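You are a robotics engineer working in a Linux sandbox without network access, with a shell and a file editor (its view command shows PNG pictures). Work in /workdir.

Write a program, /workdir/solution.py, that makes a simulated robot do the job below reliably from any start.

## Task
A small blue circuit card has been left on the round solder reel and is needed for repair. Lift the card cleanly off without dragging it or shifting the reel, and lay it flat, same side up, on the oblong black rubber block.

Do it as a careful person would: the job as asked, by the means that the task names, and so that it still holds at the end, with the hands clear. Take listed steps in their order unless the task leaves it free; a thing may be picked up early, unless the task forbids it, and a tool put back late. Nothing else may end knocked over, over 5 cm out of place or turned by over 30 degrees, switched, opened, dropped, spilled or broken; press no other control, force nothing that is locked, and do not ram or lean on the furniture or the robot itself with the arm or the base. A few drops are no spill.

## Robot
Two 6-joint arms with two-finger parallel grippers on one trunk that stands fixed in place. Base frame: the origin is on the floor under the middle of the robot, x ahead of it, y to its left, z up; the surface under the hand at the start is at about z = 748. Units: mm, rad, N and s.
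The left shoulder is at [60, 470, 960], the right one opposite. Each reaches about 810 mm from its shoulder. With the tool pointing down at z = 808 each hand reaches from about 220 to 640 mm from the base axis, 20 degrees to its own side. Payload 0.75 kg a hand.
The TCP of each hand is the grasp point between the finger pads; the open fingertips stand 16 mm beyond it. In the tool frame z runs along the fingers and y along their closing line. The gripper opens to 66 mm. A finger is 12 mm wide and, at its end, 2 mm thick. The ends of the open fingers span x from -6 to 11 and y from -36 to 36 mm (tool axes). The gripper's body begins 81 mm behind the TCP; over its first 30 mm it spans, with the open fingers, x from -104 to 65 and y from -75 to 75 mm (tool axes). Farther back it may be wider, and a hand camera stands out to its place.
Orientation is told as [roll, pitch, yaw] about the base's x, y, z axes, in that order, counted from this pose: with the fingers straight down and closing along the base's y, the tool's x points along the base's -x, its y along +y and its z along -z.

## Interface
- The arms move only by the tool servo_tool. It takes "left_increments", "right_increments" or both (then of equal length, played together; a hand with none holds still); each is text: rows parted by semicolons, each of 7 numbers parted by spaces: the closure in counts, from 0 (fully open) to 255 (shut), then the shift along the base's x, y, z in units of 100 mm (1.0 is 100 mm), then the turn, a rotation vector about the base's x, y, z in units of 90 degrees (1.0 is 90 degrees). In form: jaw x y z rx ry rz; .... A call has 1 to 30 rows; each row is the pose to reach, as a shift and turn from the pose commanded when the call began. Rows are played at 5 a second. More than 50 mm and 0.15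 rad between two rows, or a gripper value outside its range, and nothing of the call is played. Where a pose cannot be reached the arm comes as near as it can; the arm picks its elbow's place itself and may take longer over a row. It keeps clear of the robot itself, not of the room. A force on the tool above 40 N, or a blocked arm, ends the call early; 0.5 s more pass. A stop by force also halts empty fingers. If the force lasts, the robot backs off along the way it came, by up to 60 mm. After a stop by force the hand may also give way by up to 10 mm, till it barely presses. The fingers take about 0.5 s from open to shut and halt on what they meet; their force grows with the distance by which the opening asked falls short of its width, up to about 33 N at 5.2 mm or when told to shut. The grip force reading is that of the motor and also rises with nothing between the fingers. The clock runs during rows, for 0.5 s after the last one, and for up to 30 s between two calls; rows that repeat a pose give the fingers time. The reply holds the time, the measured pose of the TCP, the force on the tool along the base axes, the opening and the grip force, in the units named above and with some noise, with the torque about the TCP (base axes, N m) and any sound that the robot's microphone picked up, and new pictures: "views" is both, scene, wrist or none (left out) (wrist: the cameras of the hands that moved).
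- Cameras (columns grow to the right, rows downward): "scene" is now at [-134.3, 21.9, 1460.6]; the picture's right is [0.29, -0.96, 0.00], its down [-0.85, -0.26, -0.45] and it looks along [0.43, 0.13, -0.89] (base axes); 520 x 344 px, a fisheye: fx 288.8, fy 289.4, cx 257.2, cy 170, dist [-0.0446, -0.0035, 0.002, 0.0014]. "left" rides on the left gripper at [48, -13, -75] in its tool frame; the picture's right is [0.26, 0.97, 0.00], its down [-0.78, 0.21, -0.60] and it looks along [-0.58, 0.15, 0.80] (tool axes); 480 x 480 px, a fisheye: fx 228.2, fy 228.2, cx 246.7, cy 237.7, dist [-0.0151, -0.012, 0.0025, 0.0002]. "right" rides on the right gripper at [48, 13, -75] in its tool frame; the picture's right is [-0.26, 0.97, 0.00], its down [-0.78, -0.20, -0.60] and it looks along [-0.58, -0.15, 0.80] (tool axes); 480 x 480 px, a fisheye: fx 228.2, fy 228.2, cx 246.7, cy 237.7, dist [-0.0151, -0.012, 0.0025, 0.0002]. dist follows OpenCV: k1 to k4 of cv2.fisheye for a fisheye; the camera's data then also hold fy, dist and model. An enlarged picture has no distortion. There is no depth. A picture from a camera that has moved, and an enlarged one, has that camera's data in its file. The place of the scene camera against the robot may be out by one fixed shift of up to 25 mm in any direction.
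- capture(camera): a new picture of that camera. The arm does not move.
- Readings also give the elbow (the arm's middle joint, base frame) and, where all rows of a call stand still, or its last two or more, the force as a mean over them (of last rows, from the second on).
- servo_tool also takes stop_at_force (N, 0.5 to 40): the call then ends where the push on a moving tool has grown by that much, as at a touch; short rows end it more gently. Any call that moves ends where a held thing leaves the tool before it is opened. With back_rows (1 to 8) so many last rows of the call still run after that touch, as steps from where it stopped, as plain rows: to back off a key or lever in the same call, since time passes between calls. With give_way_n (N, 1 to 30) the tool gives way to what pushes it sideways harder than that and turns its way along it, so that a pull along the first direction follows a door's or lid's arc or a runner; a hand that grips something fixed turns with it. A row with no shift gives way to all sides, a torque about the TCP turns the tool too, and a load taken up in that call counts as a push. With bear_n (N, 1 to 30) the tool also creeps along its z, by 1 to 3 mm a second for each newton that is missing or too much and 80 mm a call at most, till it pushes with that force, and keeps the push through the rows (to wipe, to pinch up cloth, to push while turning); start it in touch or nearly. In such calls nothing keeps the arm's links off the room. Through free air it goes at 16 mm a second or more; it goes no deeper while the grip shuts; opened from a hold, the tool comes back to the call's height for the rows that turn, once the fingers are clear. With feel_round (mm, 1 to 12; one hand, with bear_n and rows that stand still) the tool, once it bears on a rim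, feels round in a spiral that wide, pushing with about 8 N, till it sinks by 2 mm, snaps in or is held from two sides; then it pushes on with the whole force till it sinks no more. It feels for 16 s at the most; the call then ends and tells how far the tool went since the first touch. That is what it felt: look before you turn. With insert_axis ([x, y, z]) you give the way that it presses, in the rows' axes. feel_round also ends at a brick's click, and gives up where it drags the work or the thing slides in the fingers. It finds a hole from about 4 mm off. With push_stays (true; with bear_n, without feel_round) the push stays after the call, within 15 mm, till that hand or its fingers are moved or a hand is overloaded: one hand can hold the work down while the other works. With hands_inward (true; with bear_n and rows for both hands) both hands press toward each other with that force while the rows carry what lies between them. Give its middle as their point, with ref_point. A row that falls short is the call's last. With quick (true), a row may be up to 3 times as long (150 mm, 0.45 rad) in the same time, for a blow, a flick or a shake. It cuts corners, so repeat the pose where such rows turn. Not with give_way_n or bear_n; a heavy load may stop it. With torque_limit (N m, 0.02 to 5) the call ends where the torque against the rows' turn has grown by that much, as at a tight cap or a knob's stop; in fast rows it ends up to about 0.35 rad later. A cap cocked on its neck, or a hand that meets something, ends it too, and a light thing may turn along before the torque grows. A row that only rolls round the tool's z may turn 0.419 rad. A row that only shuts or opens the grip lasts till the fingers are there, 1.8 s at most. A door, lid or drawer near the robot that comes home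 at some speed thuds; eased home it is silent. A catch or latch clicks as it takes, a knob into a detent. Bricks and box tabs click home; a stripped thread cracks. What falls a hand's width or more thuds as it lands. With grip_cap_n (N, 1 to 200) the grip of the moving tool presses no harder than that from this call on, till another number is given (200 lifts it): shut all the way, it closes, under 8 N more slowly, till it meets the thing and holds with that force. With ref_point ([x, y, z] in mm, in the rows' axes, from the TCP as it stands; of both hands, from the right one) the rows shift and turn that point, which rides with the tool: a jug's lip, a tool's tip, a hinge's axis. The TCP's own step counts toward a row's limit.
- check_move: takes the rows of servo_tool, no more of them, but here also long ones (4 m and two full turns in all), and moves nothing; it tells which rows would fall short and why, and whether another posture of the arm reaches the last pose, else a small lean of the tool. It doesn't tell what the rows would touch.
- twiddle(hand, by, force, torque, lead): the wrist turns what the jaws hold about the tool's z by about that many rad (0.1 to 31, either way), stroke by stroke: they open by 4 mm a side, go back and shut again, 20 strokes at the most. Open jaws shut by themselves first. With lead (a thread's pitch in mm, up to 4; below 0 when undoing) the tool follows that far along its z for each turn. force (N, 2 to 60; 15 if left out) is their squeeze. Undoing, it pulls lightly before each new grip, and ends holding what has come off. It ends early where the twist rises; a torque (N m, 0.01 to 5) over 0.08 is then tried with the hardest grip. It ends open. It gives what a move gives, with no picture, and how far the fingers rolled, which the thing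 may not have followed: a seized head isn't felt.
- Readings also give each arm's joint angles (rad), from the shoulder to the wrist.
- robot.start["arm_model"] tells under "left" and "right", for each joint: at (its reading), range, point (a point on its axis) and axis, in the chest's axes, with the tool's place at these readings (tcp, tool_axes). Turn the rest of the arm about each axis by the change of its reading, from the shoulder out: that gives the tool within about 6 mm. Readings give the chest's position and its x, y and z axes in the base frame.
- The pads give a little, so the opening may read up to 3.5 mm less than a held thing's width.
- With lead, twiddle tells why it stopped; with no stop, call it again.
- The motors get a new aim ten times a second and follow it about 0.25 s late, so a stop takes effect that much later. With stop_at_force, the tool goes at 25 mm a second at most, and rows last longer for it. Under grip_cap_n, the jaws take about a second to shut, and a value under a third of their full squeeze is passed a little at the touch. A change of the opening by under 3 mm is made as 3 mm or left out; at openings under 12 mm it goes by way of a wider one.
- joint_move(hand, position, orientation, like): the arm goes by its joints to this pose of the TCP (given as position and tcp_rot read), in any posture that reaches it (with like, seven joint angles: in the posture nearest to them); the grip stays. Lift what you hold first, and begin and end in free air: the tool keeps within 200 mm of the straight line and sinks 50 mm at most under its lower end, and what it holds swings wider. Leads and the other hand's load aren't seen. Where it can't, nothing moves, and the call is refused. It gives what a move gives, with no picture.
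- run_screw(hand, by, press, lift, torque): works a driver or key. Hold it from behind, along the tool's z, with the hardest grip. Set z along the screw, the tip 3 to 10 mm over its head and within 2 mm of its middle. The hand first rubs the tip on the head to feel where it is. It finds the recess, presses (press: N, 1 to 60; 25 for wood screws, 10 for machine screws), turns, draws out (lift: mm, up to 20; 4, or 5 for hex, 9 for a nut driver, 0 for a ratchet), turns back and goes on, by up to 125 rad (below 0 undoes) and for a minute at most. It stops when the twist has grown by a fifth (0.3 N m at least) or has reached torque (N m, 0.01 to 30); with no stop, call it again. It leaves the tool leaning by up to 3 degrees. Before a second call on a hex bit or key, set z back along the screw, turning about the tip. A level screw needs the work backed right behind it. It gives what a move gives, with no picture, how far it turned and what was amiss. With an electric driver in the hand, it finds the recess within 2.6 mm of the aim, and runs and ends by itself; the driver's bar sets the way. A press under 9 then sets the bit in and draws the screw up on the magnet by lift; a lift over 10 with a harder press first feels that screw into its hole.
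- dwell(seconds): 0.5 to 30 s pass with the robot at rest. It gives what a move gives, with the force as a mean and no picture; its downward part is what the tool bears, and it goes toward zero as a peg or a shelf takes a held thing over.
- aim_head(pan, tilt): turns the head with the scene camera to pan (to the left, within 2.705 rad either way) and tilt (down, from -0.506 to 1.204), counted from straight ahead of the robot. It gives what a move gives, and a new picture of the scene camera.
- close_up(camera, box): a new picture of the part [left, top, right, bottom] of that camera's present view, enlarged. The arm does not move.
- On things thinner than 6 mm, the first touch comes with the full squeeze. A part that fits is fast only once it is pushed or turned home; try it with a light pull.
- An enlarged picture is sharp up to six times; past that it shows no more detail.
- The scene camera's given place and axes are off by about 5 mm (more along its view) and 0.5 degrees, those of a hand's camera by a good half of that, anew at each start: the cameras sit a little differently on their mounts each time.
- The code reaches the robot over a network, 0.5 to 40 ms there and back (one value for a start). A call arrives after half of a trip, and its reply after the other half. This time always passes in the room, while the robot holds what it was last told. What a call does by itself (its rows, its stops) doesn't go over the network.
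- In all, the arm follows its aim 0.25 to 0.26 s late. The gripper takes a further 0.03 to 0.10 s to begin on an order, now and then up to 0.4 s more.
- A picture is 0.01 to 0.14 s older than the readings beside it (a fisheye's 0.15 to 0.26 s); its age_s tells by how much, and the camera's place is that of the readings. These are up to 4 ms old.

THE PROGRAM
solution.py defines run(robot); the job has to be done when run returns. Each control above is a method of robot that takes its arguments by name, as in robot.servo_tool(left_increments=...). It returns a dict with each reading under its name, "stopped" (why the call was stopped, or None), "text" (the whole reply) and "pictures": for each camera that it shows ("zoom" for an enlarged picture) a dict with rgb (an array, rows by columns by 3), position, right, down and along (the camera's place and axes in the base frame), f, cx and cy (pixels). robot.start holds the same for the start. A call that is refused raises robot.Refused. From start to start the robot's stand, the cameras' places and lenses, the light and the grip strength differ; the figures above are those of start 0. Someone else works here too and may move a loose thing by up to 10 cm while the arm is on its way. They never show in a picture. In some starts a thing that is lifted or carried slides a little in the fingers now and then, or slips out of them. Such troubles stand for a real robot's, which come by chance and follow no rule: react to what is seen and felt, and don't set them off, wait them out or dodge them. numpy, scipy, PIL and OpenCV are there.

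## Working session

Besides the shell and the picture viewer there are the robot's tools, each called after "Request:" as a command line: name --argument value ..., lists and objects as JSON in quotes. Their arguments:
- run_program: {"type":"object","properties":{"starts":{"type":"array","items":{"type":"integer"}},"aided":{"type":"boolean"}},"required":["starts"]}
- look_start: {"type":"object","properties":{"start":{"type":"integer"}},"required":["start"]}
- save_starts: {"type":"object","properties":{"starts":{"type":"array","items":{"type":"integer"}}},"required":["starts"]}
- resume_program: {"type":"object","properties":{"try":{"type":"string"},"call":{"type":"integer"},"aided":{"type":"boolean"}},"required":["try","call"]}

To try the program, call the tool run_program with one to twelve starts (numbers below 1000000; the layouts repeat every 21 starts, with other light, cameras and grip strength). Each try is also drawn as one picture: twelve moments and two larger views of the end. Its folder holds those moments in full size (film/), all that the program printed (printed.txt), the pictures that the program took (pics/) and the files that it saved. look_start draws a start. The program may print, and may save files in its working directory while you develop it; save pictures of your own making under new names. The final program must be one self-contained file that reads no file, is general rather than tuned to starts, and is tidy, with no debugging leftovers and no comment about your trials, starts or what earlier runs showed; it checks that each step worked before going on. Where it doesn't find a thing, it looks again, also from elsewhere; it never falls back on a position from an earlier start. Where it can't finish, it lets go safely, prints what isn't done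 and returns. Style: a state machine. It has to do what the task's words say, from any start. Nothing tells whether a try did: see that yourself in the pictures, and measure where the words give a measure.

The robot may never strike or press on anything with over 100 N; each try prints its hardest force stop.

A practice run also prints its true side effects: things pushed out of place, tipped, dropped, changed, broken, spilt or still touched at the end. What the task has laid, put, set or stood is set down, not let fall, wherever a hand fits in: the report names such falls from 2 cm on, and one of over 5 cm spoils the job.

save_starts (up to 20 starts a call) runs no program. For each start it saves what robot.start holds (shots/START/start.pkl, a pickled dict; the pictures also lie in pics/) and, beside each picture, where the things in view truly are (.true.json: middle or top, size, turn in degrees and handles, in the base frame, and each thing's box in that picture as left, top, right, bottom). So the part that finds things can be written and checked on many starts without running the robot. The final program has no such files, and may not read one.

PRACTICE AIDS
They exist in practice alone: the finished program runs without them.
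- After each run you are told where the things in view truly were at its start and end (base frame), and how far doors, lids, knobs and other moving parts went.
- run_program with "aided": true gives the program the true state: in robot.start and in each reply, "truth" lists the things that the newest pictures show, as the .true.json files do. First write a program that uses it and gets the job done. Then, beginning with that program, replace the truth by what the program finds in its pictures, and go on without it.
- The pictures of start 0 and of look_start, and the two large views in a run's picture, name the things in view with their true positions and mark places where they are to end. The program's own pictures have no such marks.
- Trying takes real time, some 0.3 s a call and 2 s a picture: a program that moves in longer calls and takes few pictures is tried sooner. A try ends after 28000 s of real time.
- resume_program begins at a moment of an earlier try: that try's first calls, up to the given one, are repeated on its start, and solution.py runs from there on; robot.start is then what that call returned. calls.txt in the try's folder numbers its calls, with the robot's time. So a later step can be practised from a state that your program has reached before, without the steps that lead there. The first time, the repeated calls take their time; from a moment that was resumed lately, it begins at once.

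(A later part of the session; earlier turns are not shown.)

Request:
run_program --starts '[20101,31202,42303,53404,64505,75606,86707,97808,108909,120010]'

```text
start 20101: the program ran to its end; ended at 61 s after 49 calls; force stops 0; side effects: none; picture: runs/043_start20101/film.png
truly, at the start (base frame, mm): blue spare phone board middle [430.0, 34.0, 788.0], turned -92.0 degrees; black hard rubber block middle [335.0, 125.0, 766.0], turned -80.0 degrees; solder reel middle [437.0, 26.0, 775.0], turned -90.0 degrees; zoom knob middle [345.0, 315.0, 947.0], turned to 60.0 degrees (shut 0.0, open 240.0); microscope head middle [376.0, 310.0, 939.0], slid to -0.3 (shut -20.0, open 30.0); ring lamp dial middle [328.0, 317.0, 866.0], turned to 0.0 degrees (shut 0.0, open 180.0); focus knob middle [515.0, 291.0, 863.0], turned to -3.2 degrees (shut -200.0, open 300.0); hot-air gun middle [378.0, 189.0, 789.0], turned -61.0 degrees; steel tweezers leaf middle [323.0, 5.0, 767.0], turned to -0.0 degrees (shut 0.0, open 4.0); steel tweezers middle [330.0, 14.0, 767.0], turned 77.0 degrees; narrow charging board middle [355.0, -26.0, 762.0], turned -171.0 degrees; small phone display middle [344.0, -78.0, 761.0], turned -136.0 degrees; gold screwdriver middle [373.0, -89.0, 767.0], turned -9.0 degrees; syringe plunger middle [400.0, -98.0, 780.0], slid to 0.0 (shut 0.0, open 45.0); cream paper strip middle [371.0, -54.0, 760.0], its own corners [[358.0, -49.0, 760.0], [358.0, -59.0, 760.0], [384.0, -59.0, 760.0], [384.0, -49.0, 760.0]], 100% lying open; small shield can middle [385.0, -15.0, 761.0], turned -90.0 degrees
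truly, at the end (base frame, mm): blue spare phone board middle [335.0, 125.0, 772.0], turned -80.0 degrees; black hard rubber block middle [335.0, 125.0, 766.0], turned -80.0 degrees; solder reel middle [437.0, 26.0, 775.0], turned -90.0 degrees; hot-air gun middle [379.0, 188.0, 789.0], turned -61.0 degrees; burnt charging port middle [358.0, 74.0, 765.0], turned -89.0 degrees; phone board middle [371.0, 64.0, 764.0], turned -89.0 degrees; red silicone mat middle [400.0, 102.0, 761.0], turned -90.0 degrees; steel tweezers leaf middle [323.0, 5.0, 767.0], turned to -0.0 degrees (shut 0.0, open 4.0); zoom knob middle [345.0, 315.0, 947.0], turned to 60.0 degrees (shut 0.0, open 240.0); steel tweezers middle [330.0, 14.0, 767.0], turned 77.0 degrees; microscope head middle [376.0, 310.0, 939.0], slid to -0.3 (shut -20.0, open 30.0); ring lamp dial middle [328.0, 317.0, 866.0], turned to 0.0 degrees (shut 0.0, open 180.0); small shield can middle [385.0, -15.0, 761.0], turned -90.0 degrees; narrow charging board middle [355.0, -26.0, 762.0], turned -171.0 degrees; scrap microphone board middle [401.0, -28.0, 763.0], turned -162.0 degrees; cream paper strip middle [371.0, -54.0, 760.0], its own corners [[358.0, -49.0, 760.0], [358.0, -59.0, 760.0], [384.0, -59.0, 760.0], [384.0, -49.0, 760.0]], 100% lying open
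truly, parts that move: zoom knob turns from 0 (shut) to 240 (open) degrees: 60 at the start, 60 to 60 on the way, 60 at the end; microscope head slides from -20 (shut) to 30 (open) mm: -0.3 at the start, -0.3 to -0.3 on the way, -0.3 at the end; ring lamp dial turns from 0 (shut) to 180 (open) degrees: 0 at the start, 0 to 0 on the way, 0 at the end; focus knob turns from -200 (shut) to 300 (open) degrees: -3.2 at the start, -3.2 to -3.2 on the way, -3.2 at the end; steel tweezers leaf turns from 0 (shut) to 4 (open) degrees: -0 at the start, -0 to -0 on the way, -0 at the end; syringe plunger slides from 0 (shut) to 45 (open) mm: 0 at the start, 0 to 0 on the way, 0 at the end
The card lies flat on the block.

start 31202: the program ran to its end; ended at 64 s after 51 calls; force stops 0; side effects: none; picture: runs/043_start31202/film.png
truly, at the start (base frame, mm): blue spare phone board middle [430.0, -16.0, 788.0], turned -92.0 degrees; black hard rubber block middle [335.0, 75.0, 766.0], turned -80.0 degrees; solder reel middle [437.0, -24.0, 775.0], turned -90.0 degrees; zoom knob middle [345.0, 265.0, 947.0], turned to 60.0 degrees (shut 0.0, open 240.0); microscope head middle [375.0, 260.0, 939.0], slid to -0.3 (shut -20.0, open 30.0); ring lamp dial middle [328.0, 267.0, 866.0], turned to 0.0 degrees (shut 0.0, open 180.0); syringe plunger middle [400.0, -148.0, 780.0], slid to 0.0 (shut 0.0, open 45.0); steel tweezers middle [330.0, -36.0, 767.0], turned 77.0 degrees; steel tweezers leaf middle [323.0, -45.0, 767.0], turned to -0.0 degrees (shut 0.0, open 4.0); gold screwdriver middle [373.0, -139.0, 767.0], turned -9.0 degrees; narrow charging board middle [355.0, -76.0, 762.0], turned -171.0 degrees; cream paper strip middle [371.0, -104.0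, 760.0], its own corners [[358.0, -99.0, 760.0], [358.0, -109.0, 760.0], [384.0, -109.0, 760.0], [384.0, -99.0, 760.0]], 100% lying open; small phone display middle [344.0, -128.0, 761.0], turned -136.0 degrees; scrap microphone board middle [401.0, -78.0, 763.0], turned -162.0 degrees; grey rubber boot middle [362.0, -157.0, 762.0], turned -115.0 degrees; paper scrap middle [399.0, -128.0, 760.0], its own corners [[383.0, -117.0, 760.0], [381.0, -134.0, 760.0], [415.0, -138.0, 760.0], [417.0, -121.0, 760.0]], 100% lying open
truly, at the end (base frame, mm): blue spare phone board middle [335.0, 72.0, 772.0], turned -81.0 degrees; black hard rubber block middle [335.0, 75.0, 766.0], turned -80.0 degrees; solder reel middle [437.0, -24.0, 775.0], turned -90.0 degrees; hot-air gun middle [379.0, 138.0, 789.0], turned -61.0 degrees; burnt charging port middle [358.0, 24.0, 765.0], turned -89.0 degrees; red silicone mat middle [400.0, 52.0, 761.0], turned -90.0 degrees; phone board middle [371.0, 14.0, 764.0], turned -89.0 degrees; microscope head middle [375.0, 260.0, 939.0], slid to -0.3 (shut -20.0, open 30.0); zoom knob middle [345.0, 265.0, 947.0], turned to 60.0 degrees (shut 0.0, open 240.0); ring lamp dial middle [328.0, 267.0, 866.0], turned to 0.0 degrees (shut 0.0, open 180.0); steel tweezers leaf middle [323.0, -45.0, 767.0], turned to -0.0 degrees (shut 0.0, open 4.0); steel tweezers middle [330.0, -36.0, 767.0], turned 77.0 degrees; narrow charging board middle [355.0, -76.0, 762.0], turned -171.0 degrees; scrap microphone board middle [401.0, -78.0, 763.0], turned -162.0 degrees; focus knob middle [515.0, 241.0, 863.0], turned to -3.2 degrees (shut -200.0, open 300.0); cream paper strip middle [371.0, -104.0, 760.0], its own corners [[358.0, -99.0, 760.0],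 [358.0, -109.0, 760.0], [384.0, -109.0, 760.0], [384.0, -99.0, 760.0]], 100% lying open
truly, parts that move: zoom knob turns from 0 (shut) to 240 (open) degrees: 60 at the start, 60 to 60 on the way, 60 at the end; microscope head slides from -20 (shut) to 30 (open) mm: -0.3 at the start, -0.3 to -0.3 on the way, -0.3 at the end; ring lamp dial turns from 0 (shut) to 180 (open) degrees: 0 at the start, 0 to 0 on the way, 0 at the end; syringe plunger slides from 0 (shut) to 45 (open) mm: 0 at the start, 0 to 0 on the way, 0 at the end; steel tweezers leaf turns from 0 (shut) to 4 (open) degrees: -0 at the start, -0 to -0 on the way, -0 at the end; focus knob turns from -200 (shut) to 300 (open) degrees: -3.2 at the start, -3.2 to -3.2 on the way, -3.2 at the end
The card lies flat on the block.

start 42303: the program ran to its end; ended at 63 s after 51 calls; force stops 0; side effects: none; picture: runs/043_start42303/film.png
truly, at the start (base frame, mm): blue spare phone board middle [480.0, -16.0, 788.0], turned -92.0 degrees; black hard rubber block middle [385.0, 75.0, 766.0], turned -80.0 degrees; solder reel middle [487.0, -24.0, 775.0], turned -90.0 degrees; microscope head middle [426.0, 260.0, 939.0], slid to -0.3 (shut -20.0, open 30.0); zoom knob middle [395.0, 265.0, 947.0], turned to 60.0 degrees (shut 0.0, open 240.0); focus knob middle [565.0, 241.0, 863.0], turned to -3.2 degrees (shut -200.0, open 300.0); microscope middle [475.0, 349.0, 895.0], turned -98.0 degrees; lid middle [426.0, 327.0, 787.0], turned -90.0 degrees; green tip cleaner tin middle [426.0, 327.0, 781.0], turned -90.0 degrees; small phone display middle [394.0, -128.0, 761.0], turned -136.0 degrees; steel tweezers leaf middle [373.0, -45.0, 767.0], turned to -0.0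 degrees (shut 0.0, open 4.0); steel tweezers middle [380.0, -36.0, 767.0], turned 77.0 degrees; gold screwdriver middle [423.0, -139.0, 767.0], turned -9.0 degrees; syringe plunger middle [450.0, -148.0, 780.0], slid to 0.0 (shut 0.0, open 45.0); narrow charging board middle [405.0, -76.0, 762.0], turned -171.0 degrees; cream paper strip middle [421.0, -104.0, 760.0], its own corners [[408.0, -99.0, 760.0], [408.0, -109.0, 760.0], [434.0, -109.0, 760.0], [434.0, -99.0, 760.0]], 100% lying open
truly, at the end (base frame, mm): blue spare phone board middle [383.0, 73.0, 772.0], turned -79.0 degrees; black hard rubber block middle [384.0, 75.0, 766.0], turned -79.0 degrees; solder reel middle [487.0, -24.0, 775.0], turned -90.0 degrees; hot-air gun middle [429.0, 138.0, 789.0], turned -61.0 degrees; burnt charging port middle [408.0, 24.0, 765.0], turned -89.0 degrees; phone board middle [421.0, 14.0, 764.0], turned -89.0 degrees; red silicone mat middle [450.0, 52.0, 761.0], turned -90.0 degrees; microscope head middle [426.0, 260.0, 939.0], slid to -0.3 (shut -20.0, open 30.0); zoom knob middle [395.0, 265.0, 947.0], turned to 60.0 degrees (shut 0.0, open 240.0); steel tweezers leaf middle [373.0, -45.0, 767.0], turned to -0.0 degrees (shut 0.0, open 4.0); steel tweezers middle [380.0, -36.0, 767.0], turned 77.0 degrees; ring lamp dial middle [378.0, 267.0, 866.0], turned to 0.0 degrees (shut 0.0, open 180.0); small shield can middle [435.0, -66.0, 761.0], turned -90.0 degrees; narrow charging board middle [405.0, -76.0, 762.0], turned -171.0 degrees; scrap microphone board middle [451.0, -78.0, 763.0], turned -162.0 degrees; cream paper strip middle [421.0, -104.0, 760.0], its own corners [[408.0, -99.0, 760.0], [408.0, -109.0, 760.0], [434.0, -109.0, 760.0], [434.0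, -99.0, 760.0]], 100% lying open
truly, parts that move: microscope head slides from -20 (shut) to 30 (open) mm: -0.3 at the start, -0.3 to -0.3 on the way, -0.3 at the end; zoom knob turns from 0 (shut) to 240 (open) degrees: 60 at the start, 60 to 60 on the way, 60 at the end; focus knob turns from -200 (shut) to 300 (open) degrees: -3.2 at the start, -3.2 to -3.2 on the way, -3.2 at the end; steel tweezers leaf turns from 0 (shut) to 4 (open) degrees: -0 at the start, -0 to -0 on the way, -0 at the end; syringe plunger slides from 0 (shut) to 45 (open) mm: 0 at the start, 0 to 0 on the way, 0 at the end; spares box lid turns from 0 (shut) to 100 (open) degrees: -0 at the start, -0 to -0 on the way, -0 at the end; ring lamp dial turns from 0 (shut) to 180 (open) degrees: 0 at the start, 0 to 0 on the way, 0 at the end
The card lies flat on the block.

start 53404: the program ran to its end; ended at 64 s after 51 calls; force stops 0; side effects: none; picture: runs/043_start53404/film.png
truly, at the start (base frame, mm): blue spare phone board middle [430.0, 34.0, 788.0], turned -92.0 degrees; black hard rubber block middle [335.0, 125.0, 766.0], turned -80.0 degrees; solder reel middle [437.0, 26.0, 775.0], turned -90.0 degrees; microscope head middle [376.0, 310.0, 939.0], slid to -0.3 (shut -20.0, open 30.0); zoom knob middle [345.0, 315.0, 947.0], turned to 60.0 degrees (shut 0.0, open 240.0); focus knob middle [515.0, 291.0, 863.0], turned to -3.2 degrees (shut -200.0, open 300.0); microscope middle [425.0, 399.0, 895.0], turned -98.0 degrees; ring lamp dial middle [328.0, 317.0, 866.0], turned to 0.0 degrees (shut 0.0, open 180.0); spares box lid middle [605.0, 399.0, 838.0], turned to -0.0 degrees (shut 0.0, open 100.0); lid middle [376.0, 377.0, 787.0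], turned -90.0 degrees; green tip cleaner tin middle [376.0, 377.0, 781.0], turned -90.0 degrees; white coded backlight module middle [359.0, 348.0, 761.0], turned -98.0 degrees; navy spares box middle [606.0, 399.0, 797.0], turned -98.0 degrees; red test probe middle [322.0, 423.0, 779.0], turned -111.0 degrees; hot-air gun middle [378.0, 189.0, 789.0], turned -61.0 degrees; white test probe middle [307.0, 439.0, 780.0], turned -103.0 degrees
truly, at the end (base frame, mm): blue spare phone board middle [333.0, 125.0, 772.0], turned -79.0 degrees; black hard rubber block middle [335.0, 125.0, 766.0], turned -79.0 degrees; solder reel middle [437.0, 26.0, 775.0], turned -90.0 degrees; hot-air gun middle [379.0, 188.0, 789.0], turned -61.0 degrees; burnt charging port middle [358.0, 74.0, 765.0], turned -89.0 degrees; red silicone mat middle [400.0, 102.0, 761.0], turned -90.0 degrees; phone board middle [371.0, 64.0, 764.0], turned -89.0 degrees; microscope head middle [376.0, 310.0, 939.0], slid to -0.3 (shut -20.0, open 30.0); zoom knob middle [345.0, 315.0, 947.0], turned to 60.0 degrees (shut 0.0, open 240.0); ring lamp dial middle [328.0, 317.0, 866.0], turned to 0.0 degrees (shut 0.0, open 180.0); steel tweezers leaf middle [323.0, 5.0, 767.0], turned to -0.0 degrees (shut 0.0, open 4.0); steel tweezers middle [330.0, 14.0, 767.0], turned 77.0 degrees; small shield can middle [385.0, -15.0, 761.0], turned -90.0 degrees; narrow charging board middle [355.0, -26.0, 762.0], turned -171.0 degrees; scrap microphone board middle [401.0, -28.0, 763.0], turned -162.0 degrees; cream paper strip middle [371.0, -54.0, 760.0], its own corners [[358.0, -49.0, 760.0], [358.0, -59.0, 760.0], [384.0, -59.0, 760.0], [384.0, -49.0, 760.0]], 100% lying open
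truly, parts that move: microscope head slides from -20 (shut) to 30 (open) mm: -0.3 at the start, -0.3 to -0.3 on the way, -0.3 at the end; zoom knob turns from 0 (shut) to 240 (open) degrees: 60 at the start, 60 to 60 on the way, 60 at the end; focus knob turns from -200 (shut) to 300 (open) degrees: -3.2 at the start, -3.2 to -3.2 on the way, -3.2 at the end; ring lamp dial turns from 0 (shut) to 180 (open) degrees: 0 at the start, 0 to 0 on the way, 0 at the end; spares box lid turns from 0 (shut) to 100 (open) degrees: -0 at the start, -0 to -0 on the way, -0 at the end; steel tweezers leaf turns from 0 (shut) to 4 (open) degrees: -0 at the start, -0 to -0 on the way, -0 at the end; syringe plunger slides from 0 (shut) to 45 (open) mm: 0 at the start, 0 to 0 on the way, 0 at the end
The card lies flat on the block.

start 64505: the simulator could not run this start; take another

start 75606: the program ran to its end; ended at 119 s after 95 calls; force stops 0; side effects: none; picture: runs/043_start75606/film.png
truly, at the start (base frame, mm): blue spare phone board middle [480.0, -16.0, 788.0], turned -92.0 degrees; black hard rubber block middle [385.0, 75.0, 766.0], turned -80.0 degrees; solder reel middle [487.0, -24.0, 775.0], turned -90.0 degrees; zoom knob middle [395.0, 265.0, 947.0], turned to 60.0 degrees (shut 0.0, open 240.0); microscope head middle [426.0, 260.0, 939.0], slid to -0.3 (shut -20.0, open 30.0); ring lamp dial middle [378.0, 267.0, 866.0], turned to 0.0 degrees (shut 0.0, open 180.0); hot-air gun middle [428.0, 139.0, 789.0], turned -61.0 degrees; phone board middle [421.0, 14.0, 764.0], turned -89.0 degrees; red silicone mat middle [450.0, 52.0, 761.0], turned -90.0 degrees; steel tweezers leaf middle [373.0, -45.0, 767.0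], turned to -0.0 degrees (shut 0.0, open 4.0); steel tweezers middle [380.0, -36.0, 767.0], turned 77.0 degrees; focus knob middle [565.0, 241.0, 863.0], turned to -3.2 degrees (shut -200.0, open 300.0); white coded backlight module middle [409.0, 298.0, 761.0], turned -98.0 degrees; lid middle [426.0, 327.0, 787.0], turned -90.0 degrees; green tip cleaner tin middle [426.0, 327.0, 781.0], turned -90.0 degrees; narrow charging board middle [405.0, -76.0, 762.0], turned -171.0 degrees
truly, at the end (base frame, mm): blue spare phone board middle [384.0, 77.0, 772.0], turned -80.0 degrees; black hard rubber block middle [385.0, 75.0, 766.0], turned -80.0 degrees; solder reel middle [487.0, -24.0, 775.0], turned -90.0 degrees; hot-air gun middle [429.0, 138.0, 789.0], turned -61.0 degrees; burnt charging port middle [408.0, 24.0, 765.0], turned -89.0 degrees; phone board middle [421.0, 14.0, 764.0], turned -89.0 degrees; red silicone mat middle [450.0, 52.0, 761.0], turned -90.0 degrees; microscope head middle [426.0, 260.0, 939.0], slid to -0.3 (shut -20.0, open 30.0); zoom knob middle [395.0, 265.0, 947.0], turned to 60.0 degrees (shut 0.0, open 240.0); steel tweezers leaf middle [373.0, -45.0, 767.0], turned to -0.0 degrees (shut 0.0, open 4.0); steel tweezers middle [380.0, -36.0, 767.0], turned 77.0 degrees; ring lamp dial middle [378.0, 267.0, 866.0], turned to 0.0 degrees (shut 0.0, open 180.0); small shield can middle [435.0, -66.0, 761.0], turned -90.0 degrees; narrow charging board middle [405.0, -76.0, 762.0], turned -171.0 degrees; scrap microphone board middle [451.0, -78.0, 763.0], turned -162.0 degrees; cream paper strip middle [421.0, -104.0, 760.0], its own corners [[408.0, -99.0, 760.0], [408.0, -109.0, 760.0], [434.0, -109.0, 760.0], [434.0, -99.0, 760.0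]], 100% lying open
truly, parts that move: zoom knob turns from 0 (shut) to 240 (open) degrees: 60 at the start, 60 to 60 on the way, 60 at the end; microscope head slides from -20 (shut) to 30 (open) mm: -0.3 at the start, -0.3 to -0.3 on the way, -0.3 at the end; ring lamp dial turns from 0 (shut) to 180 (open) degrees: 0 at the start, 0 to 0 on the way, 0 at the end; steel tweezers leaf turns from 0 (shut) to 4 (open) degrees: -0 at the start, -0 to -0 on the way, -0 at the end; focus knob turns from -200 (shut) to 300 (open) degrees: -3.2 at the start, -3.2 to -3.2 on the way, -3.2 at the end; syringe plunger slides from 0 (shut) to 45 (open) mm: 0 at the start, 0 to 0 on the way, 0 at the end
LIFT was halted: stopped in row 7 (right hand): the held thing left the tool; the commanded pose is now the measured one
LIFT was halted: stopped in row 7 (right hand): the held thing left the tool; the commanded pose is now the measured one
The card lies flat on the block.

start 86707: the program ran to its end; ended at 63 s after 51 calls; force stops 0; side effects: none; picture: runs/043_start86707/film.png
truly, at the start (base frame, mm): blue spare phone board middle [430.0, -16.0, 788.0], turned -92.0 degrees; black hard rubber block middle [335.0, 75.0, 766.0], turned -80.0 degrees; solder reel middle [437.0, -24.0, 775.0], turned -90.0 degrees; microscope head middle [375.0, 260.0, 939.0], slid to -0.3 (shut -20.0, open 30.0); zoom knob middle [345.0, 265.0, 947.0], turned to 60.0 degrees (shut 0.0, open 240.0); focus knob middle [515.0, 241.0, 863.0], turned to -3.2 degrees (shut -200.0, open 300.0); microscope middle [425.0, 349.0, 895.0], turned -98.0 degrees; lid middle [376.0, 327.0, 787.0], turned -90.0 degrees; green tip cleaner tin middle [376.0, 327.0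, 781.0], turned -90.0 degrees; hot-air gun middle [378.0, 139.0, 789.0], turned -61.0 degrees; spares box lid middle [605.0, 349.0, 838.0], turned to -0.0 degrees (shut 0.0, open 100.0); syringe plunger middle [400.0, -148.0, 780.0], slid to 0.0 (shut 0.0, open 45.0); white coded backlight module middle [359.0, 298.0, 761.0], turned -98.0 degrees; gold screwdriver middle [373.0, -139.0, 767.0], turned -9.0 degrees; steel tweezers middle [330.0, -36.0, 767.0], turned 77.0 degrees; steel tweezers leaf middle [323.0, -45.0, 767.0], turned to -0.0 degrees (shut 0.0, open 4.0)
truly, at the end (base frame, mm): blue spare phone board middle [334.0, 75.0, 772.0], turned -79.0 degrees; black hard rubber block middle [335.0, 75.0, 766.0], turned -80.0 degrees; solder reel middle [437.0, -24.0, 775.0], turned -90.0 degrees; hot-air gun middle [379.0, 138.0, 789.0], turned -61.0 degrees; burnt charging port middle [358.0, 24.0, 765.0], turned -89.0 degrees; phone board middle [371.0, 14.0, 764.0], turned -89.0 degrees; red silicone mat middle [400.0, 52.0, 761.0], turned -90.0 degrees; zoom knob middle [345.0, 265.0, 947.0], turned to 60.0 degrees (shut 0.0, open 240.0); microscope head middle [375.0, 260.0, 939.0], slid to -0.3 (shut -20.0, open 30.0); steel tweezers leaf middle [323.0, -45.0, 767.0], turned to -0.0 degrees (shut 0.0, open 4.0); steel tweezers middle [330.0, -36.0, 767.0], turned 77.0 degrees; small shield can middle [385.0, -65.0, 761.0], turned -90.0 degrees; narrow charging board middle [355.0, -76.0, 762.0], turned -171.0 degrees; scrap microphone board middle [401.0, -78.0, 763.0], turned -162.0 degrees; cream paper strip middle [371.0, -104.0, 760.0], its own corners [[358.0, -99.0, 760.0], [358.0, -109.0, 760.0], [384.0, -109.0, 760.0], [384.0, -99.0, 760.0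]], 100% lying open; green wiping cloth middle [425.0, -94.0, 764.0], its own corners [[386.0, -66.0, 762.0], [387.0, -124.0, 763.0], [461.0, -120.0, 768.0], [464.0, -68.0, 768.0]], 93% lying open
truly, parts that move: microscope head slides from -20 (shut) to 30 (open) mm: -0.3 at the start, -0.3 to -0.3 on the way, -0.3 at the end; zoom knob turns from 0 (shut) to 240 (open) degrees: 60 at the start, 60 to 60 on the way, 60 at the end; focus knob turns from -200 (shut) to 300 (open) degrees: -3.2 at the start, -3.2 to -3.2 on the way, -3.2 at the end; spares box lid turns from 0 (shut) to 100 (open) degrees: -0 at the start, -0 to -0 on the way, -0 at the end; syringe plunger slides from 0 (shut) to 45 (open) mm: 0 at the start, 0 to 0 on the way, 0 at the end; steel tweezers leaf turns from 0 (shut) to 4 (open) degrees: -0 at the start, -0 to -0 on the way, -0 at the end
The card lies flat on the block.

start 97808: the program ran to its end; ended at 59 s after 47 calls; force stops 0; side effects: none; picture: runs/043_start97808/film.png
truly, at the start (base frame, mm): blue spare phone board middle [430.0, -16.0, 788.0], turned -92.0 degrees; black hard rubber block middle [335.0, 75.0, 766.0], turned -80.0 degrees; solder reel middle [437.0, -24.0, 775.0], turned -90.0 degrees; zoom knob middle [345.0, 265.0, 947.0], turned to 60.0 degrees (shut 0.0, open 240.0); microscope head middle [375.0, 260.0, 939.0], slid to -0.3 (shut -20.0, open 30.0); ring lamp dial middle [328.0, 267.0, 866.0], turned to 0.0 degrees (shut 0.0, open 180.0); syringe plunger middle [400.0, -148.0, 780.0], slid to 0.0 (shut 0.0, open 45.0); gold screwdriver middle [373.0, -139.0, 767.0], turned -9.0 degrees; steel tweezers middle [330.0, -36.0, 767.0], turned 77.0 degrees; steel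 tweezers leaf middle [323.0, -45.0, 767.0], turned to -0.0 degrees (shut 0.0, open 4.0); narrow charging board middle [355.0, -76.0, 762.0], turned -171.0 degrees; cream paper strip middle [371.0, -104.0, 760.0], its own corners [[358.0, -99.0, 760.0], [358.0, -109.0, 760.0], [384.0, -109.0, 760.0], [384.0, -99.0, 760.0]], 100% lying open; small phone display middle [344.0, -128.0, 761.0], turned -136.0 degrees; scrap microphone board middle [401.0, -78.0, 763.0], turned -162.0 degrees; grey rubber boot middle [362.0, -157.0, 762.0], turned -115.0 degrees; paper scrap middle [399.0, -128.0, 760.0], its own corners [[383.0, -117.0, 760.0], [381.0, -134.0, 760.0], [415.0, -138.0, 760.0], [417.0, -121.0, 760.0]], 100% lying open
truly, at the end (base frame, mm): blue spare phone board middle [336.0, 77.0, 772.0], turned -80.0 degrees; black hard rubber block middle [335.0, 75.0, 766.0], turned -81.0 degrees; solder reel middle [437.0, -24.0, 775.0], turned -90.0 degrees; hot-air gun middle [379.0, 138.0, 789.0], turned -61.0 degrees; burnt charging port middle [358.0, 24.0, 765.0], turned -89.0 degrees; red silicone mat middle [400.0, 52.0, 761.0], turned -90.0 degrees; phone board middle [371.0, 14.0, 764.0], turned -89.0 degrees; microscope head middle [375.0, 260.0, 939.0], slid to -0.3 (shut -20.0, open 30.0); zoom knob middle [345.0, 265.0, 947.0], turned to 60.0 degrees (shut 0.0, open 240.0); ring lamp dial middle [328.0, 267.0, 866.0], turned to 0.0 degrees (shut 0.0, open 180.0); steel tweezers leaf middle [323.0, -45.0, 767.0], turned to -0.0 degrees (shut 0.0, open 4.0); steel tweezers middle [330.0, -36.0, 767.0], turned 77.0 degrees; narrow charging board middle [355.0, -76.0, 762.0], turned -171.0 degrees; scrap microphone board middle [401.0, -78.0, 763.0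], turned -162.0 degrees; focus knob middle [515.0, 241.0, 863.0], turned to -3.2 degrees (shut -200.0, open 300.0); cream paper strip middle [371.0, -104.0, 760.0], its own corners [[358.0, -99.0, 760.0], [358.0, -109.0, 760.0], [384.0, -109.0, 760.0], [384.0, -99.0, 760.0]], 100% lying open
truly, parts that move: zoom knob turns from 0 (shut) to 240 (open) degrees: 60 at the start, 60 to 60 on the way, 60 at the end; microscope head slides from -20 (shut) to 30 (open) mm: -0.3 at the start, -0.3 to -0.3 on the way, -0.3 at the end; ring lamp dial turns from 0 (shut) to 180 (open) degrees: 0 at the start, 0 to 0 on the way, 0 at the end; syringe plunger slides from 0 (shut) to 45 (open) mm: 0 at the start, 0 to 0 on the way, 0 at the end; steel tweezers leaf turns from 0 (shut) to 4 (open) degrees: -0 at the start, -0 to -0 on the way, -0 at the end; focus knob turns from -200 (shut) to 300 (open) degrees: -3.2 at the start, -3.2 to -3.2 on the way, -3.2 at the end
The card lies flat on the block.

start 108909: the program ran to its end; ended at 66 s after 51 calls; force stops 0; side effects: none; picture: runs/043_start108909/film.png
truly, at the start (base frame, mm): blue spare phone board middle [479.0, -16.0, 788.0], turned -92.0 degrees; black hard rubber block middle [385.0, 75.0, 766.0], turned -80.0 degrees; solder reel middle [487.0, -24.0, 775.0], turned -90.0 degrees; zoom knob middle [395.0, 265.0, 947.0], turned to 60.0 degrees (shut 0.0, open 240.0); microscope head middle [426.0, 260.0, 939.0], slid to -0.3 (shut -20.0, open 30.0); ring lamp dial middle [378.0, 267.0, 866.0], turned to 0.0 degrees (shut 0.0, open 180.0); steel tweezers leaf middle [373.0, -45.0, 767.0], turned to -0.0 degrees (shut 0.0, open 4.0); steel tweezers middle [380.0,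 -36.0, 767.0], turned 77.0 degrees; small phone display middle [394.0, -128.0, 761.0], turned -136.0 degrees; narrow charging board middle [405.0, -76.0, 762.0], turned -171.0 degrees; gold screwdriver middle [423.0, -139.0, 767.0], turned -9.0 degrees; cream paper strip middle [421.0, -104.0, 760.0], its own corners [[408.0, -99.0, 760.0], [408.0, -109.0, 760.0], [434.0, -109.0, 760.0], [434.0, -99.0, 760.0]], 100% lying open; syringe plunger middle [450.0, -148.0, 780.0], slid to 0.0 (shut 0.0, open 45.0); grey rubber boot middle [412.0, -158.0, 762.0], turned -115.0 degrees; hot-air gun middle [428.0, 138.0, 789.0], turned -61.0 degrees; small shield can middle [435.0, -66.0, 761.0], turned -90.0 degrees
truly, at the end (base frame, mm): blue spare phone board middle [384.0, 76.0, 772.0], turned -80.0 degrees; black hard rubber block middle [385.0, 75.0, 766.0], turned -80.0 degrees; solder reel middle [487.0, -24.0, 775.0], turned -90.0 degrees; hot-air gun middle [429.0, 138.0, 789.0], turned -61.0 degrees; burnt charging port middle [408.0, 24.0, 765.0], turned -89.0 degrees; red silicone mat middle [450.0, 52.0, 761.0], turned -90.0 degrees; phone board middle [421.0, 14.0, 764.0], turned -89.0 degrees; microscope head middle [426.0, 260.0, 939.0], slid to -0.3 (shut -20.0, open 30.0); zoom knob middle [395.0, 265.0, 947.0], turned to 60.0 degrees (shut 0.0, open 240.0); ring lamp dial middle [378.0, 267.0, 866.0], turned to 0.0 degrees (shut 0.0, open 180.0); steel tweezers leaf middle [373.0, -45.0, 767.0], turned to -0.0 degrees (shut 0.0, open 4.0); steel tweezers middle [380.0, -36.0, 767.0], turned 77.0 degrees; small shield can middle [435.0, -66.0, 761.0], turned -90.0 degrees; narrow charging board middle [405.0, -76.0, 762.0], turned -171.0 degrees; scrap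 microphone board middle [451.0, -78.0, 763.0], turned -162.0 degrees; focus knob middle [565.0, 241.0, 863.0], turned to -3.2 degrees (shut -200.0, open 300.0)
truly, parts that move: zoom knob turns from 0 (shut) to 240 (open) degrees: 60 at the start, 60 to 60 on the way, 60 at the end; microscope head slides from -20 (shut) to 30 (open) mm: -0.3 at the start, -0.3 to -0.3 on the way, -0.3 at the end; ring lamp dial turns from 0 (shut) to 180 (open) degrees: 0 at the start, 0 to 0 on the way, 0 at the end; steel tweezers leaf turns from 0 (shut) to 4 (open) degrees: -0 at the start, -0 to -0 on the way, -0 at the end; syringe plunger slides from 0 (shut) to 45 (open) mm: 0 at the start, 0 to 0 on the way, 0 at the end; focus knob turns from -200 (shut) to 300 (open) degrees: -3.2 at the start, -3.2 to -3.2 on the way, -3.2 at the end
The card lies flat on the block.

start 120010: the program ran to its end; ended at 62 s after 51 calls; force stops 0; side effects: none; picture: runs/043_start120010/film.png
truly, at the start (base frame, mm): blue spare phone board middle [430.0, 34.0, 788.0], turned -92.0 degrees; black hard rubber block middle [335.0, 125.0, 766.0], turned -80.0 degrees; solder reel middle [437.0, 26.0, 775.0], turned -90.0 degrees; zoom knob middle [345.0, 315.0, 947.0], turned to 60.0 degrees (shut 0.0, open 240.0); microscope head middle [376.0, 310.0, 939.0], slid to -0.3 (shut -20.0, open 30.0); syringe plunger middle [400.0, -98.0, 780.0], slid to 0.0 (shut 0.0, open 45.0); gold screwdriver middle [373.0, -89.0, 767.0], turned -9.0 degrees; grey rubber boot middle [362.0, -107.0, 762.0], turned -115.0 degrees; small phone display middle [344.0, -78.0, 761.0], turned -136.0 degrees; cream paper strip middle [371.0, -54.0, 760.0], its own corners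 [[358.0, -49.0, 760.0], [358.0, -59.0, 760.0], [384.0, -59.0, 760.0], [384.0, -49.0, 760.0]], 100% lying open; paper scrap middle [399.0, -78.0, 760.0], its own corners [[383.0, -67.0, 760.0], [381.0, -84.0, 760.0], [415.0, -88.0, 760.0], [417.0, -71.0, 760.0]], 100% lying open; narrow charging board middle [355.0, -26.0, 762.0], turned -171.0 degrees; scrap microphone board middle [401.0, -28.0, 763.0], turned -162.0 degrees; flux syringe middle [469.0, -103.0, 776.0], turned 175.0 degrees; steel tweezers middle [330.0, 14.0, 767.0], turned 77.0 degrees; steel tweezers leaf middle [323.0, 5.0, 767.0], turned to -0.0 degrees (shut 0.0, open 4.0)
truly, at the end (base frame, mm): blue spare phone board middle [335.0, 124.0, 772.0], turned -79.0 degrees; black hard rubber block middle [335.0, 125.0, 766.0], turned -80.0 degrees; solder reel middle [436.0, 26.0, 775.0], turned -90.0 degrees; hot-air gun middle [379.0, 188.0, 789.0], turned -61.0 degrees; burnt charging port middle [358.0, 74.0, 765.0], turned -89.0 degrees; red silicone mat middle [400.0, 102.0, 761.0], turned -90.0 degrees; phone board middle [371.0, 64.0, 764.0], turned -89.0 degrees; microscope head middle [376.0, 310.0, 939.0], slid to -0.3 (shut -20.0, open 30.0); zoom knob middle [345.0, 315.0, 947.0], turned to 60.0 degrees (shut 0.0, open 240.0); ring lamp dial middle [328.0, 317.0, 866.0], turned to 0.0 degrees (shut 0.0, open 180.0); steel tweezers leaf middle [323.0, 5.0, 767.0], turned to -0.0 degrees (shut 0.0, open 4.0); steel tweezers middle [330.0, 14.0, 767.0], turned 77.0 degrees; small shield can middle [385.0, -15.0, 761.0], turned -90.0 degrees; narrow charging board middle [355.0, -26.0, 762.0], turned -171.0 degrees; scrap microphone board middle [401.0, -28.0, 763.0], turned -162.0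 degrees; focus knob middle [515.0, 291.0, 863.0], turned to -3.2 degrees (shut -200.0, open 300.0)
truly, parts that move: zoom knob turns from 0 (shut) to 240 (open) degrees: 60 at the start, 60 to 60 on the way, 60 at the end; microscope head slides from -20 (shut) to 30 (open) mm: -0.3 at the start, -0.3 to -0.3 on the way, -0.3 at the end; syringe plunger slides from 0 (shut) to 45 (open) mm: 0 at the start, 0 to 0 on the way, 0 at the end; steel tweezers leaf turns from 0 (shut) to 4 (open) degrees: -0 at the start, -0 to -0 on the way, -0 at the end; focus knob turns from -200 (shut) to 300 (open) degrees: -3.2 at the start, -3.2 to -3.2 on the way, -3.2 at the end; ring lamp dial turns from 0 (shut) to 180 (open) degrees: 0 at the start, 0 to 0 on the way, 0 at the end
The card lies flat on the block.
```

Request:
run_program --starts '[131111]'

```text
start 131111: the program ran to its end; ended at 132 s after 105 calls; force stops 0; side effects: none; picture: runs/044_start131111/film.png
truly, at the start (base frame, mm): blue spare phone board middle [430.0, -16.0, 788.0], turned -92.0 degrees; black hard rubber block middle [335.0, 75.0, 766.0], turned -80.0 degrees; solder reel middle [437.0, -24.0, 775.0], turned -90.0 degrees; zoom knob middle [345.0, 265.0, 947.0], turned to 60.0 degrees (shut 0.0, open 240.0); microscope head middle [375.0, 260.0, 939.0], slid to -0.3 (shut -20.0, open 30.0); syringe plunger middle [400.0, -148.0, 780.0], slid to 0.0 (shut 0.0, open 45.0); gold screwdriver middle [373.0, -139.0, 767.0], turned -9.0 degrees; small phone display middle [344.0, -128.0, 761.0], turned -136.0 degrees; cream paper strip middle [371.0, -104.0, 760.0], its own corners [[358.0, -99.0, 760.0], [358.0, -109.0, 760.0], [384.0, -109.0,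 760.0], [384.0, -99.0, 760.0]], 100% lying open; grey rubber boot middle [362.0, -157.0, 762.0], turned -115.0 degrees; narrow charging board middle [355.0, -76.0, 762.0], turned -171.0 degrees; steel tweezers middle [330.0, -36.0, 767.0], turned 77.0 degrees; steel tweezers leaf middle [323.0, -45.0, 767.0], turned to -0.0 degrees (shut 0.0, open 4.0); paper scrap middle [399.0, -128.0, 760.0], its own corners [[383.0, -117.0, 760.0], [381.0, -134.0, 760.0], [415.0, -138.0, 760.0], [417.0, -121.0, 760.0]], 100% lying open; scrap microphone board middle [401.0, -78.0, 763.0], turned -162.0 degrees; green wiping cloth middle [425.0, -94.0, 764.0], its own corners [[386.0, -66.0, 762.0], [387.0, -124.0, 763.0], [461.0, -120.0, 768.0], [464.0, -68.0, 768.0]], 93% lying open
truly, at the end (base frame, mm): blue spare phone board middle [337.0, 65.0, 772.0], turned -79.0 degrees; black hard rubber block middle [335.0, 75.0, 766.0], turned -80.0 degrees; solder reel middle [436.0, -24.0, 775.0], turned -89.0 degrees; hot-air gun middle [379.0, 138.0, 789.0], turned -61.0 degrees; burnt charging port middle [358.0, 24.0, 765.0], turned -89.0 degrees; red silicone mat middle [400.0, 52.0, 761.0], turned -90.0 degrees; phone board middle [371.0, 14.0, 764.0], turned -89.0 degrees; microscope head middle [375.0, 260.0, 939.0], slid to -0.3 (shut -20.0, open 30.0); zoom knob middle [345.0, 265.0, 947.0], turned to 60.0 degrees (shut 0.0, open 240.0); ring lamp dial middle [328.0, 267.0, 866.0], turned to 0.0 degrees (shut 0.0, open 180.0); steel tweezers leaf middle [323.0, -45.0, 767.0], turned to -0.0 degrees (shut 0.0, open 4.0); steel tweezers middle [330.0, -36.0, 767.0], turned 77.0 degrees; narrow charging board middle [355.0, -76.0, 762.0], turned -171.0 degrees; scrap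 microphone board middle [401.0, -78.0, 763.0], turned -162.0 degrees; focus knob middle [515.0, 241.0, 863.0], turned to -3.2 degrees (shut -200.0, open 300.0); cream paper strip middle [371.0, -104.0, 760.0], its own corners [[358.0, -99.0, 760.0], [358.0, -109.0, 760.0], [384.0, -109.0, 760.0], [384.0, -99.0, 760.0]], 100% lying open
truly, parts that move: zoom knob turns from 0 (shut) to 240 (open) degrees: 60 at the start, 60 to 60 on the way, 60 at the end; microscope head slides from -20 (shut) to 30 (open) mm: -0.3 at the start, -0.3 to -0.3 on the way, -0.3 at the end; syringe plunger slides from 0 (shut) to 45 (open) mm: 0 at the start, 0 to 0 on the way, 0 at the end; steel tweezers leaf turns from 0 (shut) to 4 (open) degrees: -0 at the start, -0 to -0 on the way, -0 at the end; ring lamp dial turns from 0 (shut) to 180 (open) degrees: 0 at the start, 0 to 0 on the way, 0 at the end; focus knob turns from -200 (shut) to 300 (open) degrees: -3.2 at the start, -3.2 to -3.2 on the way, -3.2 at the end
LIFT was halted: stopped in row 9 (right hand): the held thing left the tool; the commanded pose is now the measured one
FIND_BLOCK was halted: stopped in row 6 (right hand): the held thing left the tool; the commanded pose is now the measured one
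CARRY was halted: stopped in row 7 (right hand): the held thing left the tool; the commanded pose is now the measured one
The card lies flat on the block.
```

```bash
cd /workdir; python - <<'E'
import glob
from PIL import Image, ImageDraw
ds=[d for d in sorted(glob.glob('runs/043_start*')+glob.glob('runs/044_start*')) if glob.glob(d+'/pics/*zoom.png')]
W=380;n=5
M=Image.new('RGB',(W*n,W*((len(ds)+n-1)//n)))
for i,d in enumerate(ds):
    f=sorted(glob.glob(d+'/pics/*zoom.png'))[-1]
    im=Image.open(f).convert('RGB'); im.thumbnail((W,W))
    ImageDraw.Draw(im).text((4,4),d[5:]+' '+f.split('/')[-1],fill=(255,255,0))
    M.paste(im,((i%n)*W,(i//n)*W))
M.save('/workdir/m043_end.png'); print(len(ds))
E
cmp solution.py solution_final_v5.py && echo final-in-place; grep -n "open(\|pickle\|truth" solution.py
```

```text
10
final-in-place
```

View /workdir/m043_end.png

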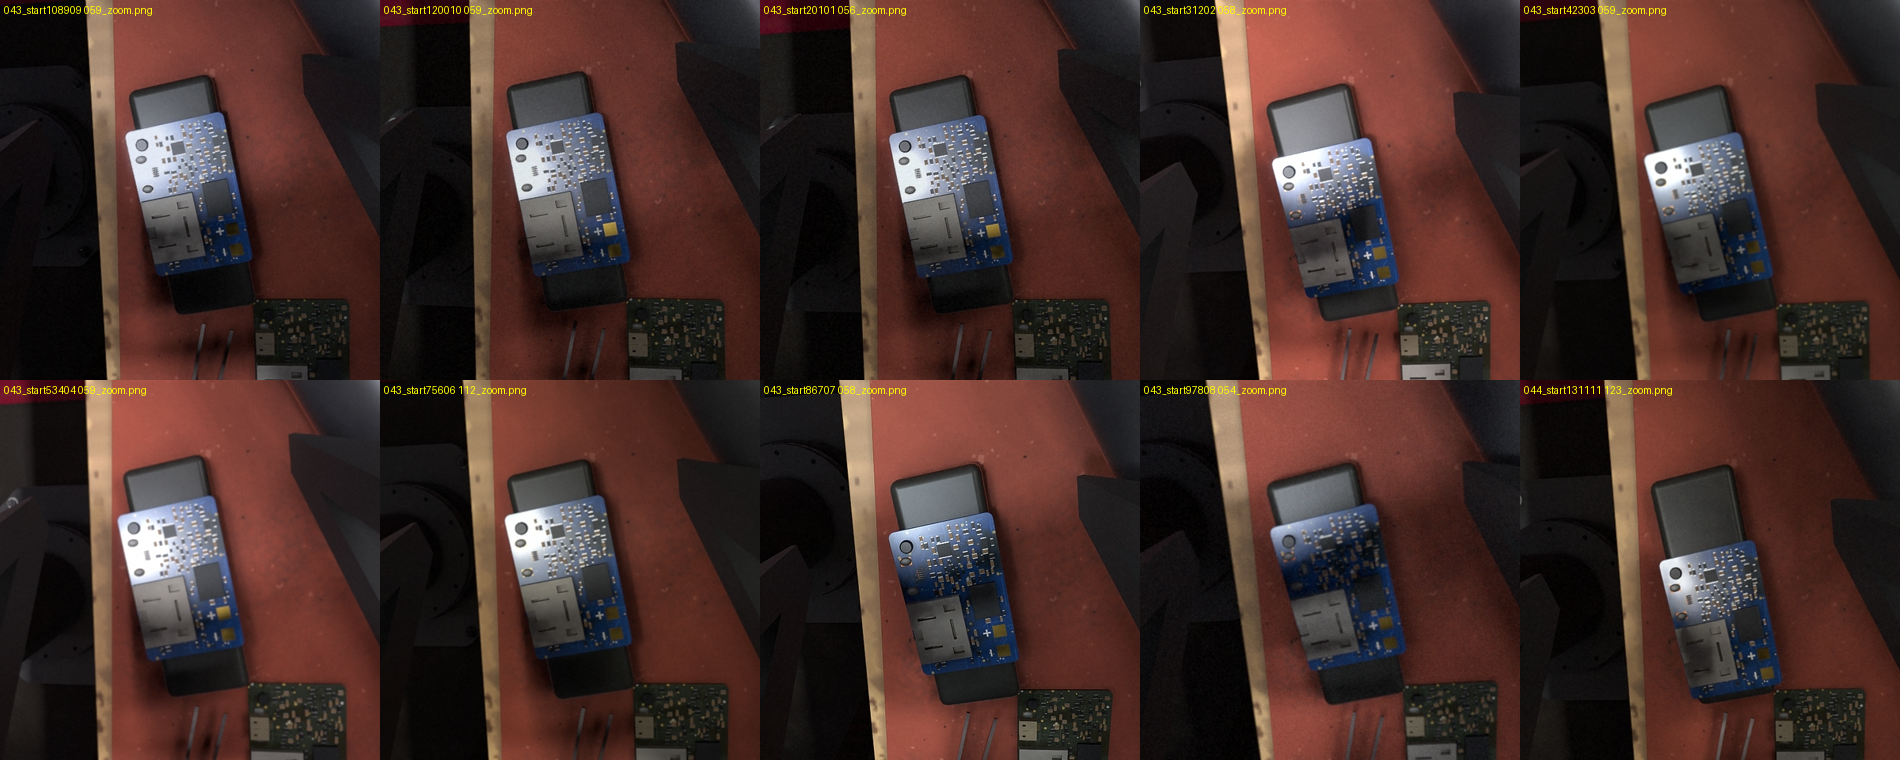

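```bash
cd /workdir; tail -28 runs/044_start131111/calls.txt | tr '\n' ';'; python - <<'E'
import glob, json
from PIL import Image, ImageDraw
fs=sorted(glob.glob('runs/044_start131111/pics/*zoom.png'))[-10:]
W=360;n=5
M=Image.new('RGB',(W*n,W*2))
for i,f in enumerate(fs):
    im=Image.open(f).convert('RGB'); im.thumbnail((W,W))
    ImageDraw.Draw(im).text((4,4),f.split('/')[-1],fill=(255,255,0))
    M.paste(im,((i%n)*W,(i//n)*W))
M.save('/workdir/m044.png')
E
```

```text
78 97.4 s servo_tool;79 97.4 s close_up;80 99.3 s servo_tool;81 100.5 s servo_tool;82 101.6 s servo_tool;83 101.6 s close_up;84 103.9 s servo_tool;85 106.8 s servo_tool;86 106.8 s close_up;87 109.4 s servo_tool;88 109.4 s close_up;89 109.5 s capture;90 110.4 s close_up;91 113.2 s servo_tool;92 113.2 s close_up;93 115.6 s servo_tool;94 116.8 s servo_tool;95 119.5 s servo_tool;96 120.6 s servo_tool;97 121.5 s joint_move;98 121.5 s close_up;99 124.5 s servo_tool;100 124.5 s close_up;101 127.4 s servo_tool;102 127.4 s close_up;103 127.5 s capture;104 128.3 s close_up;105 131.6 s servo_tool;
```

View /workdir/m044.png

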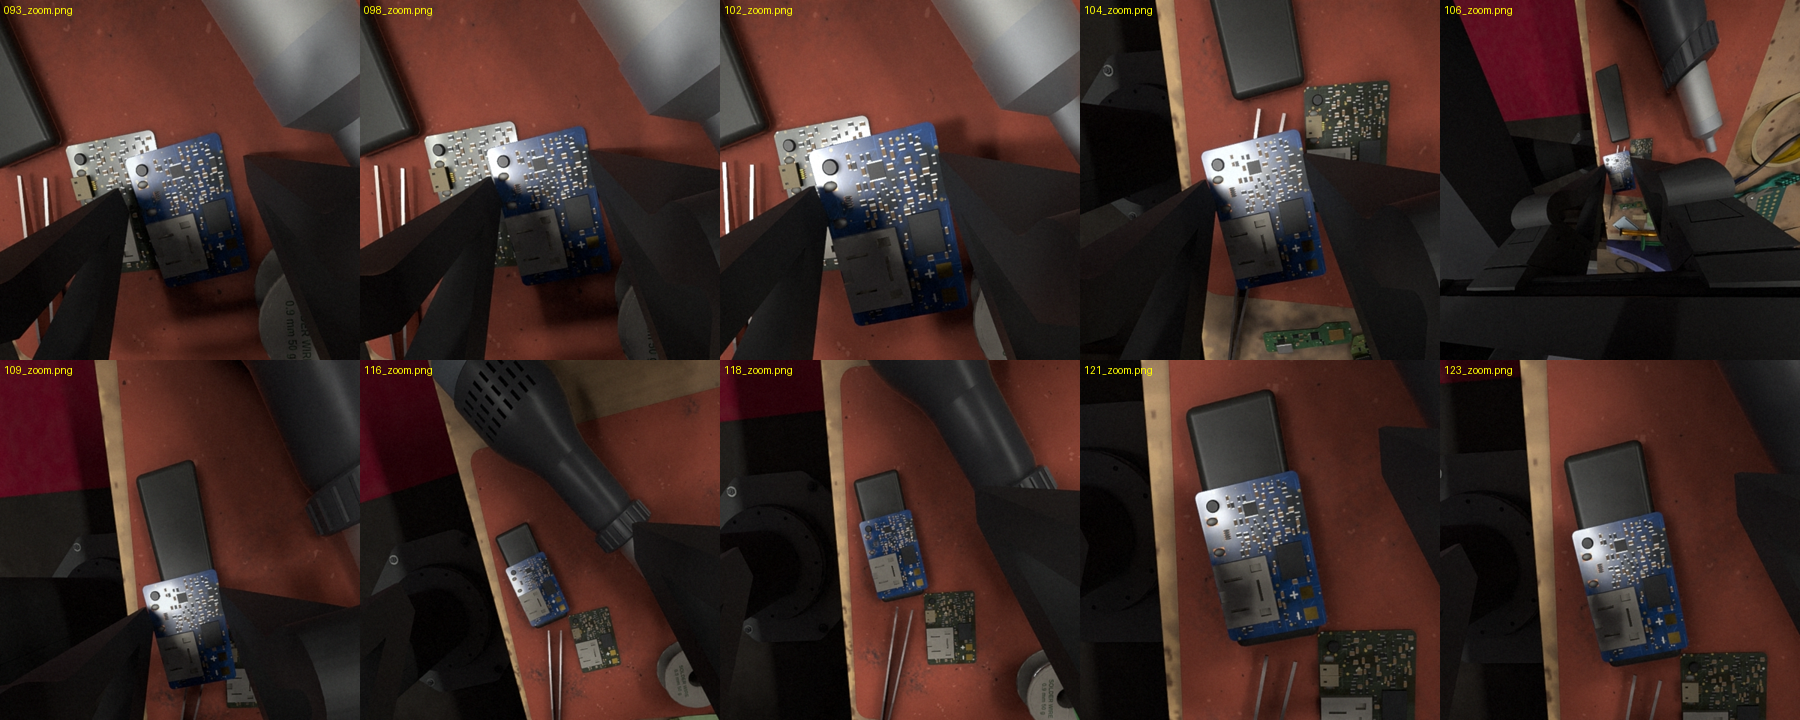

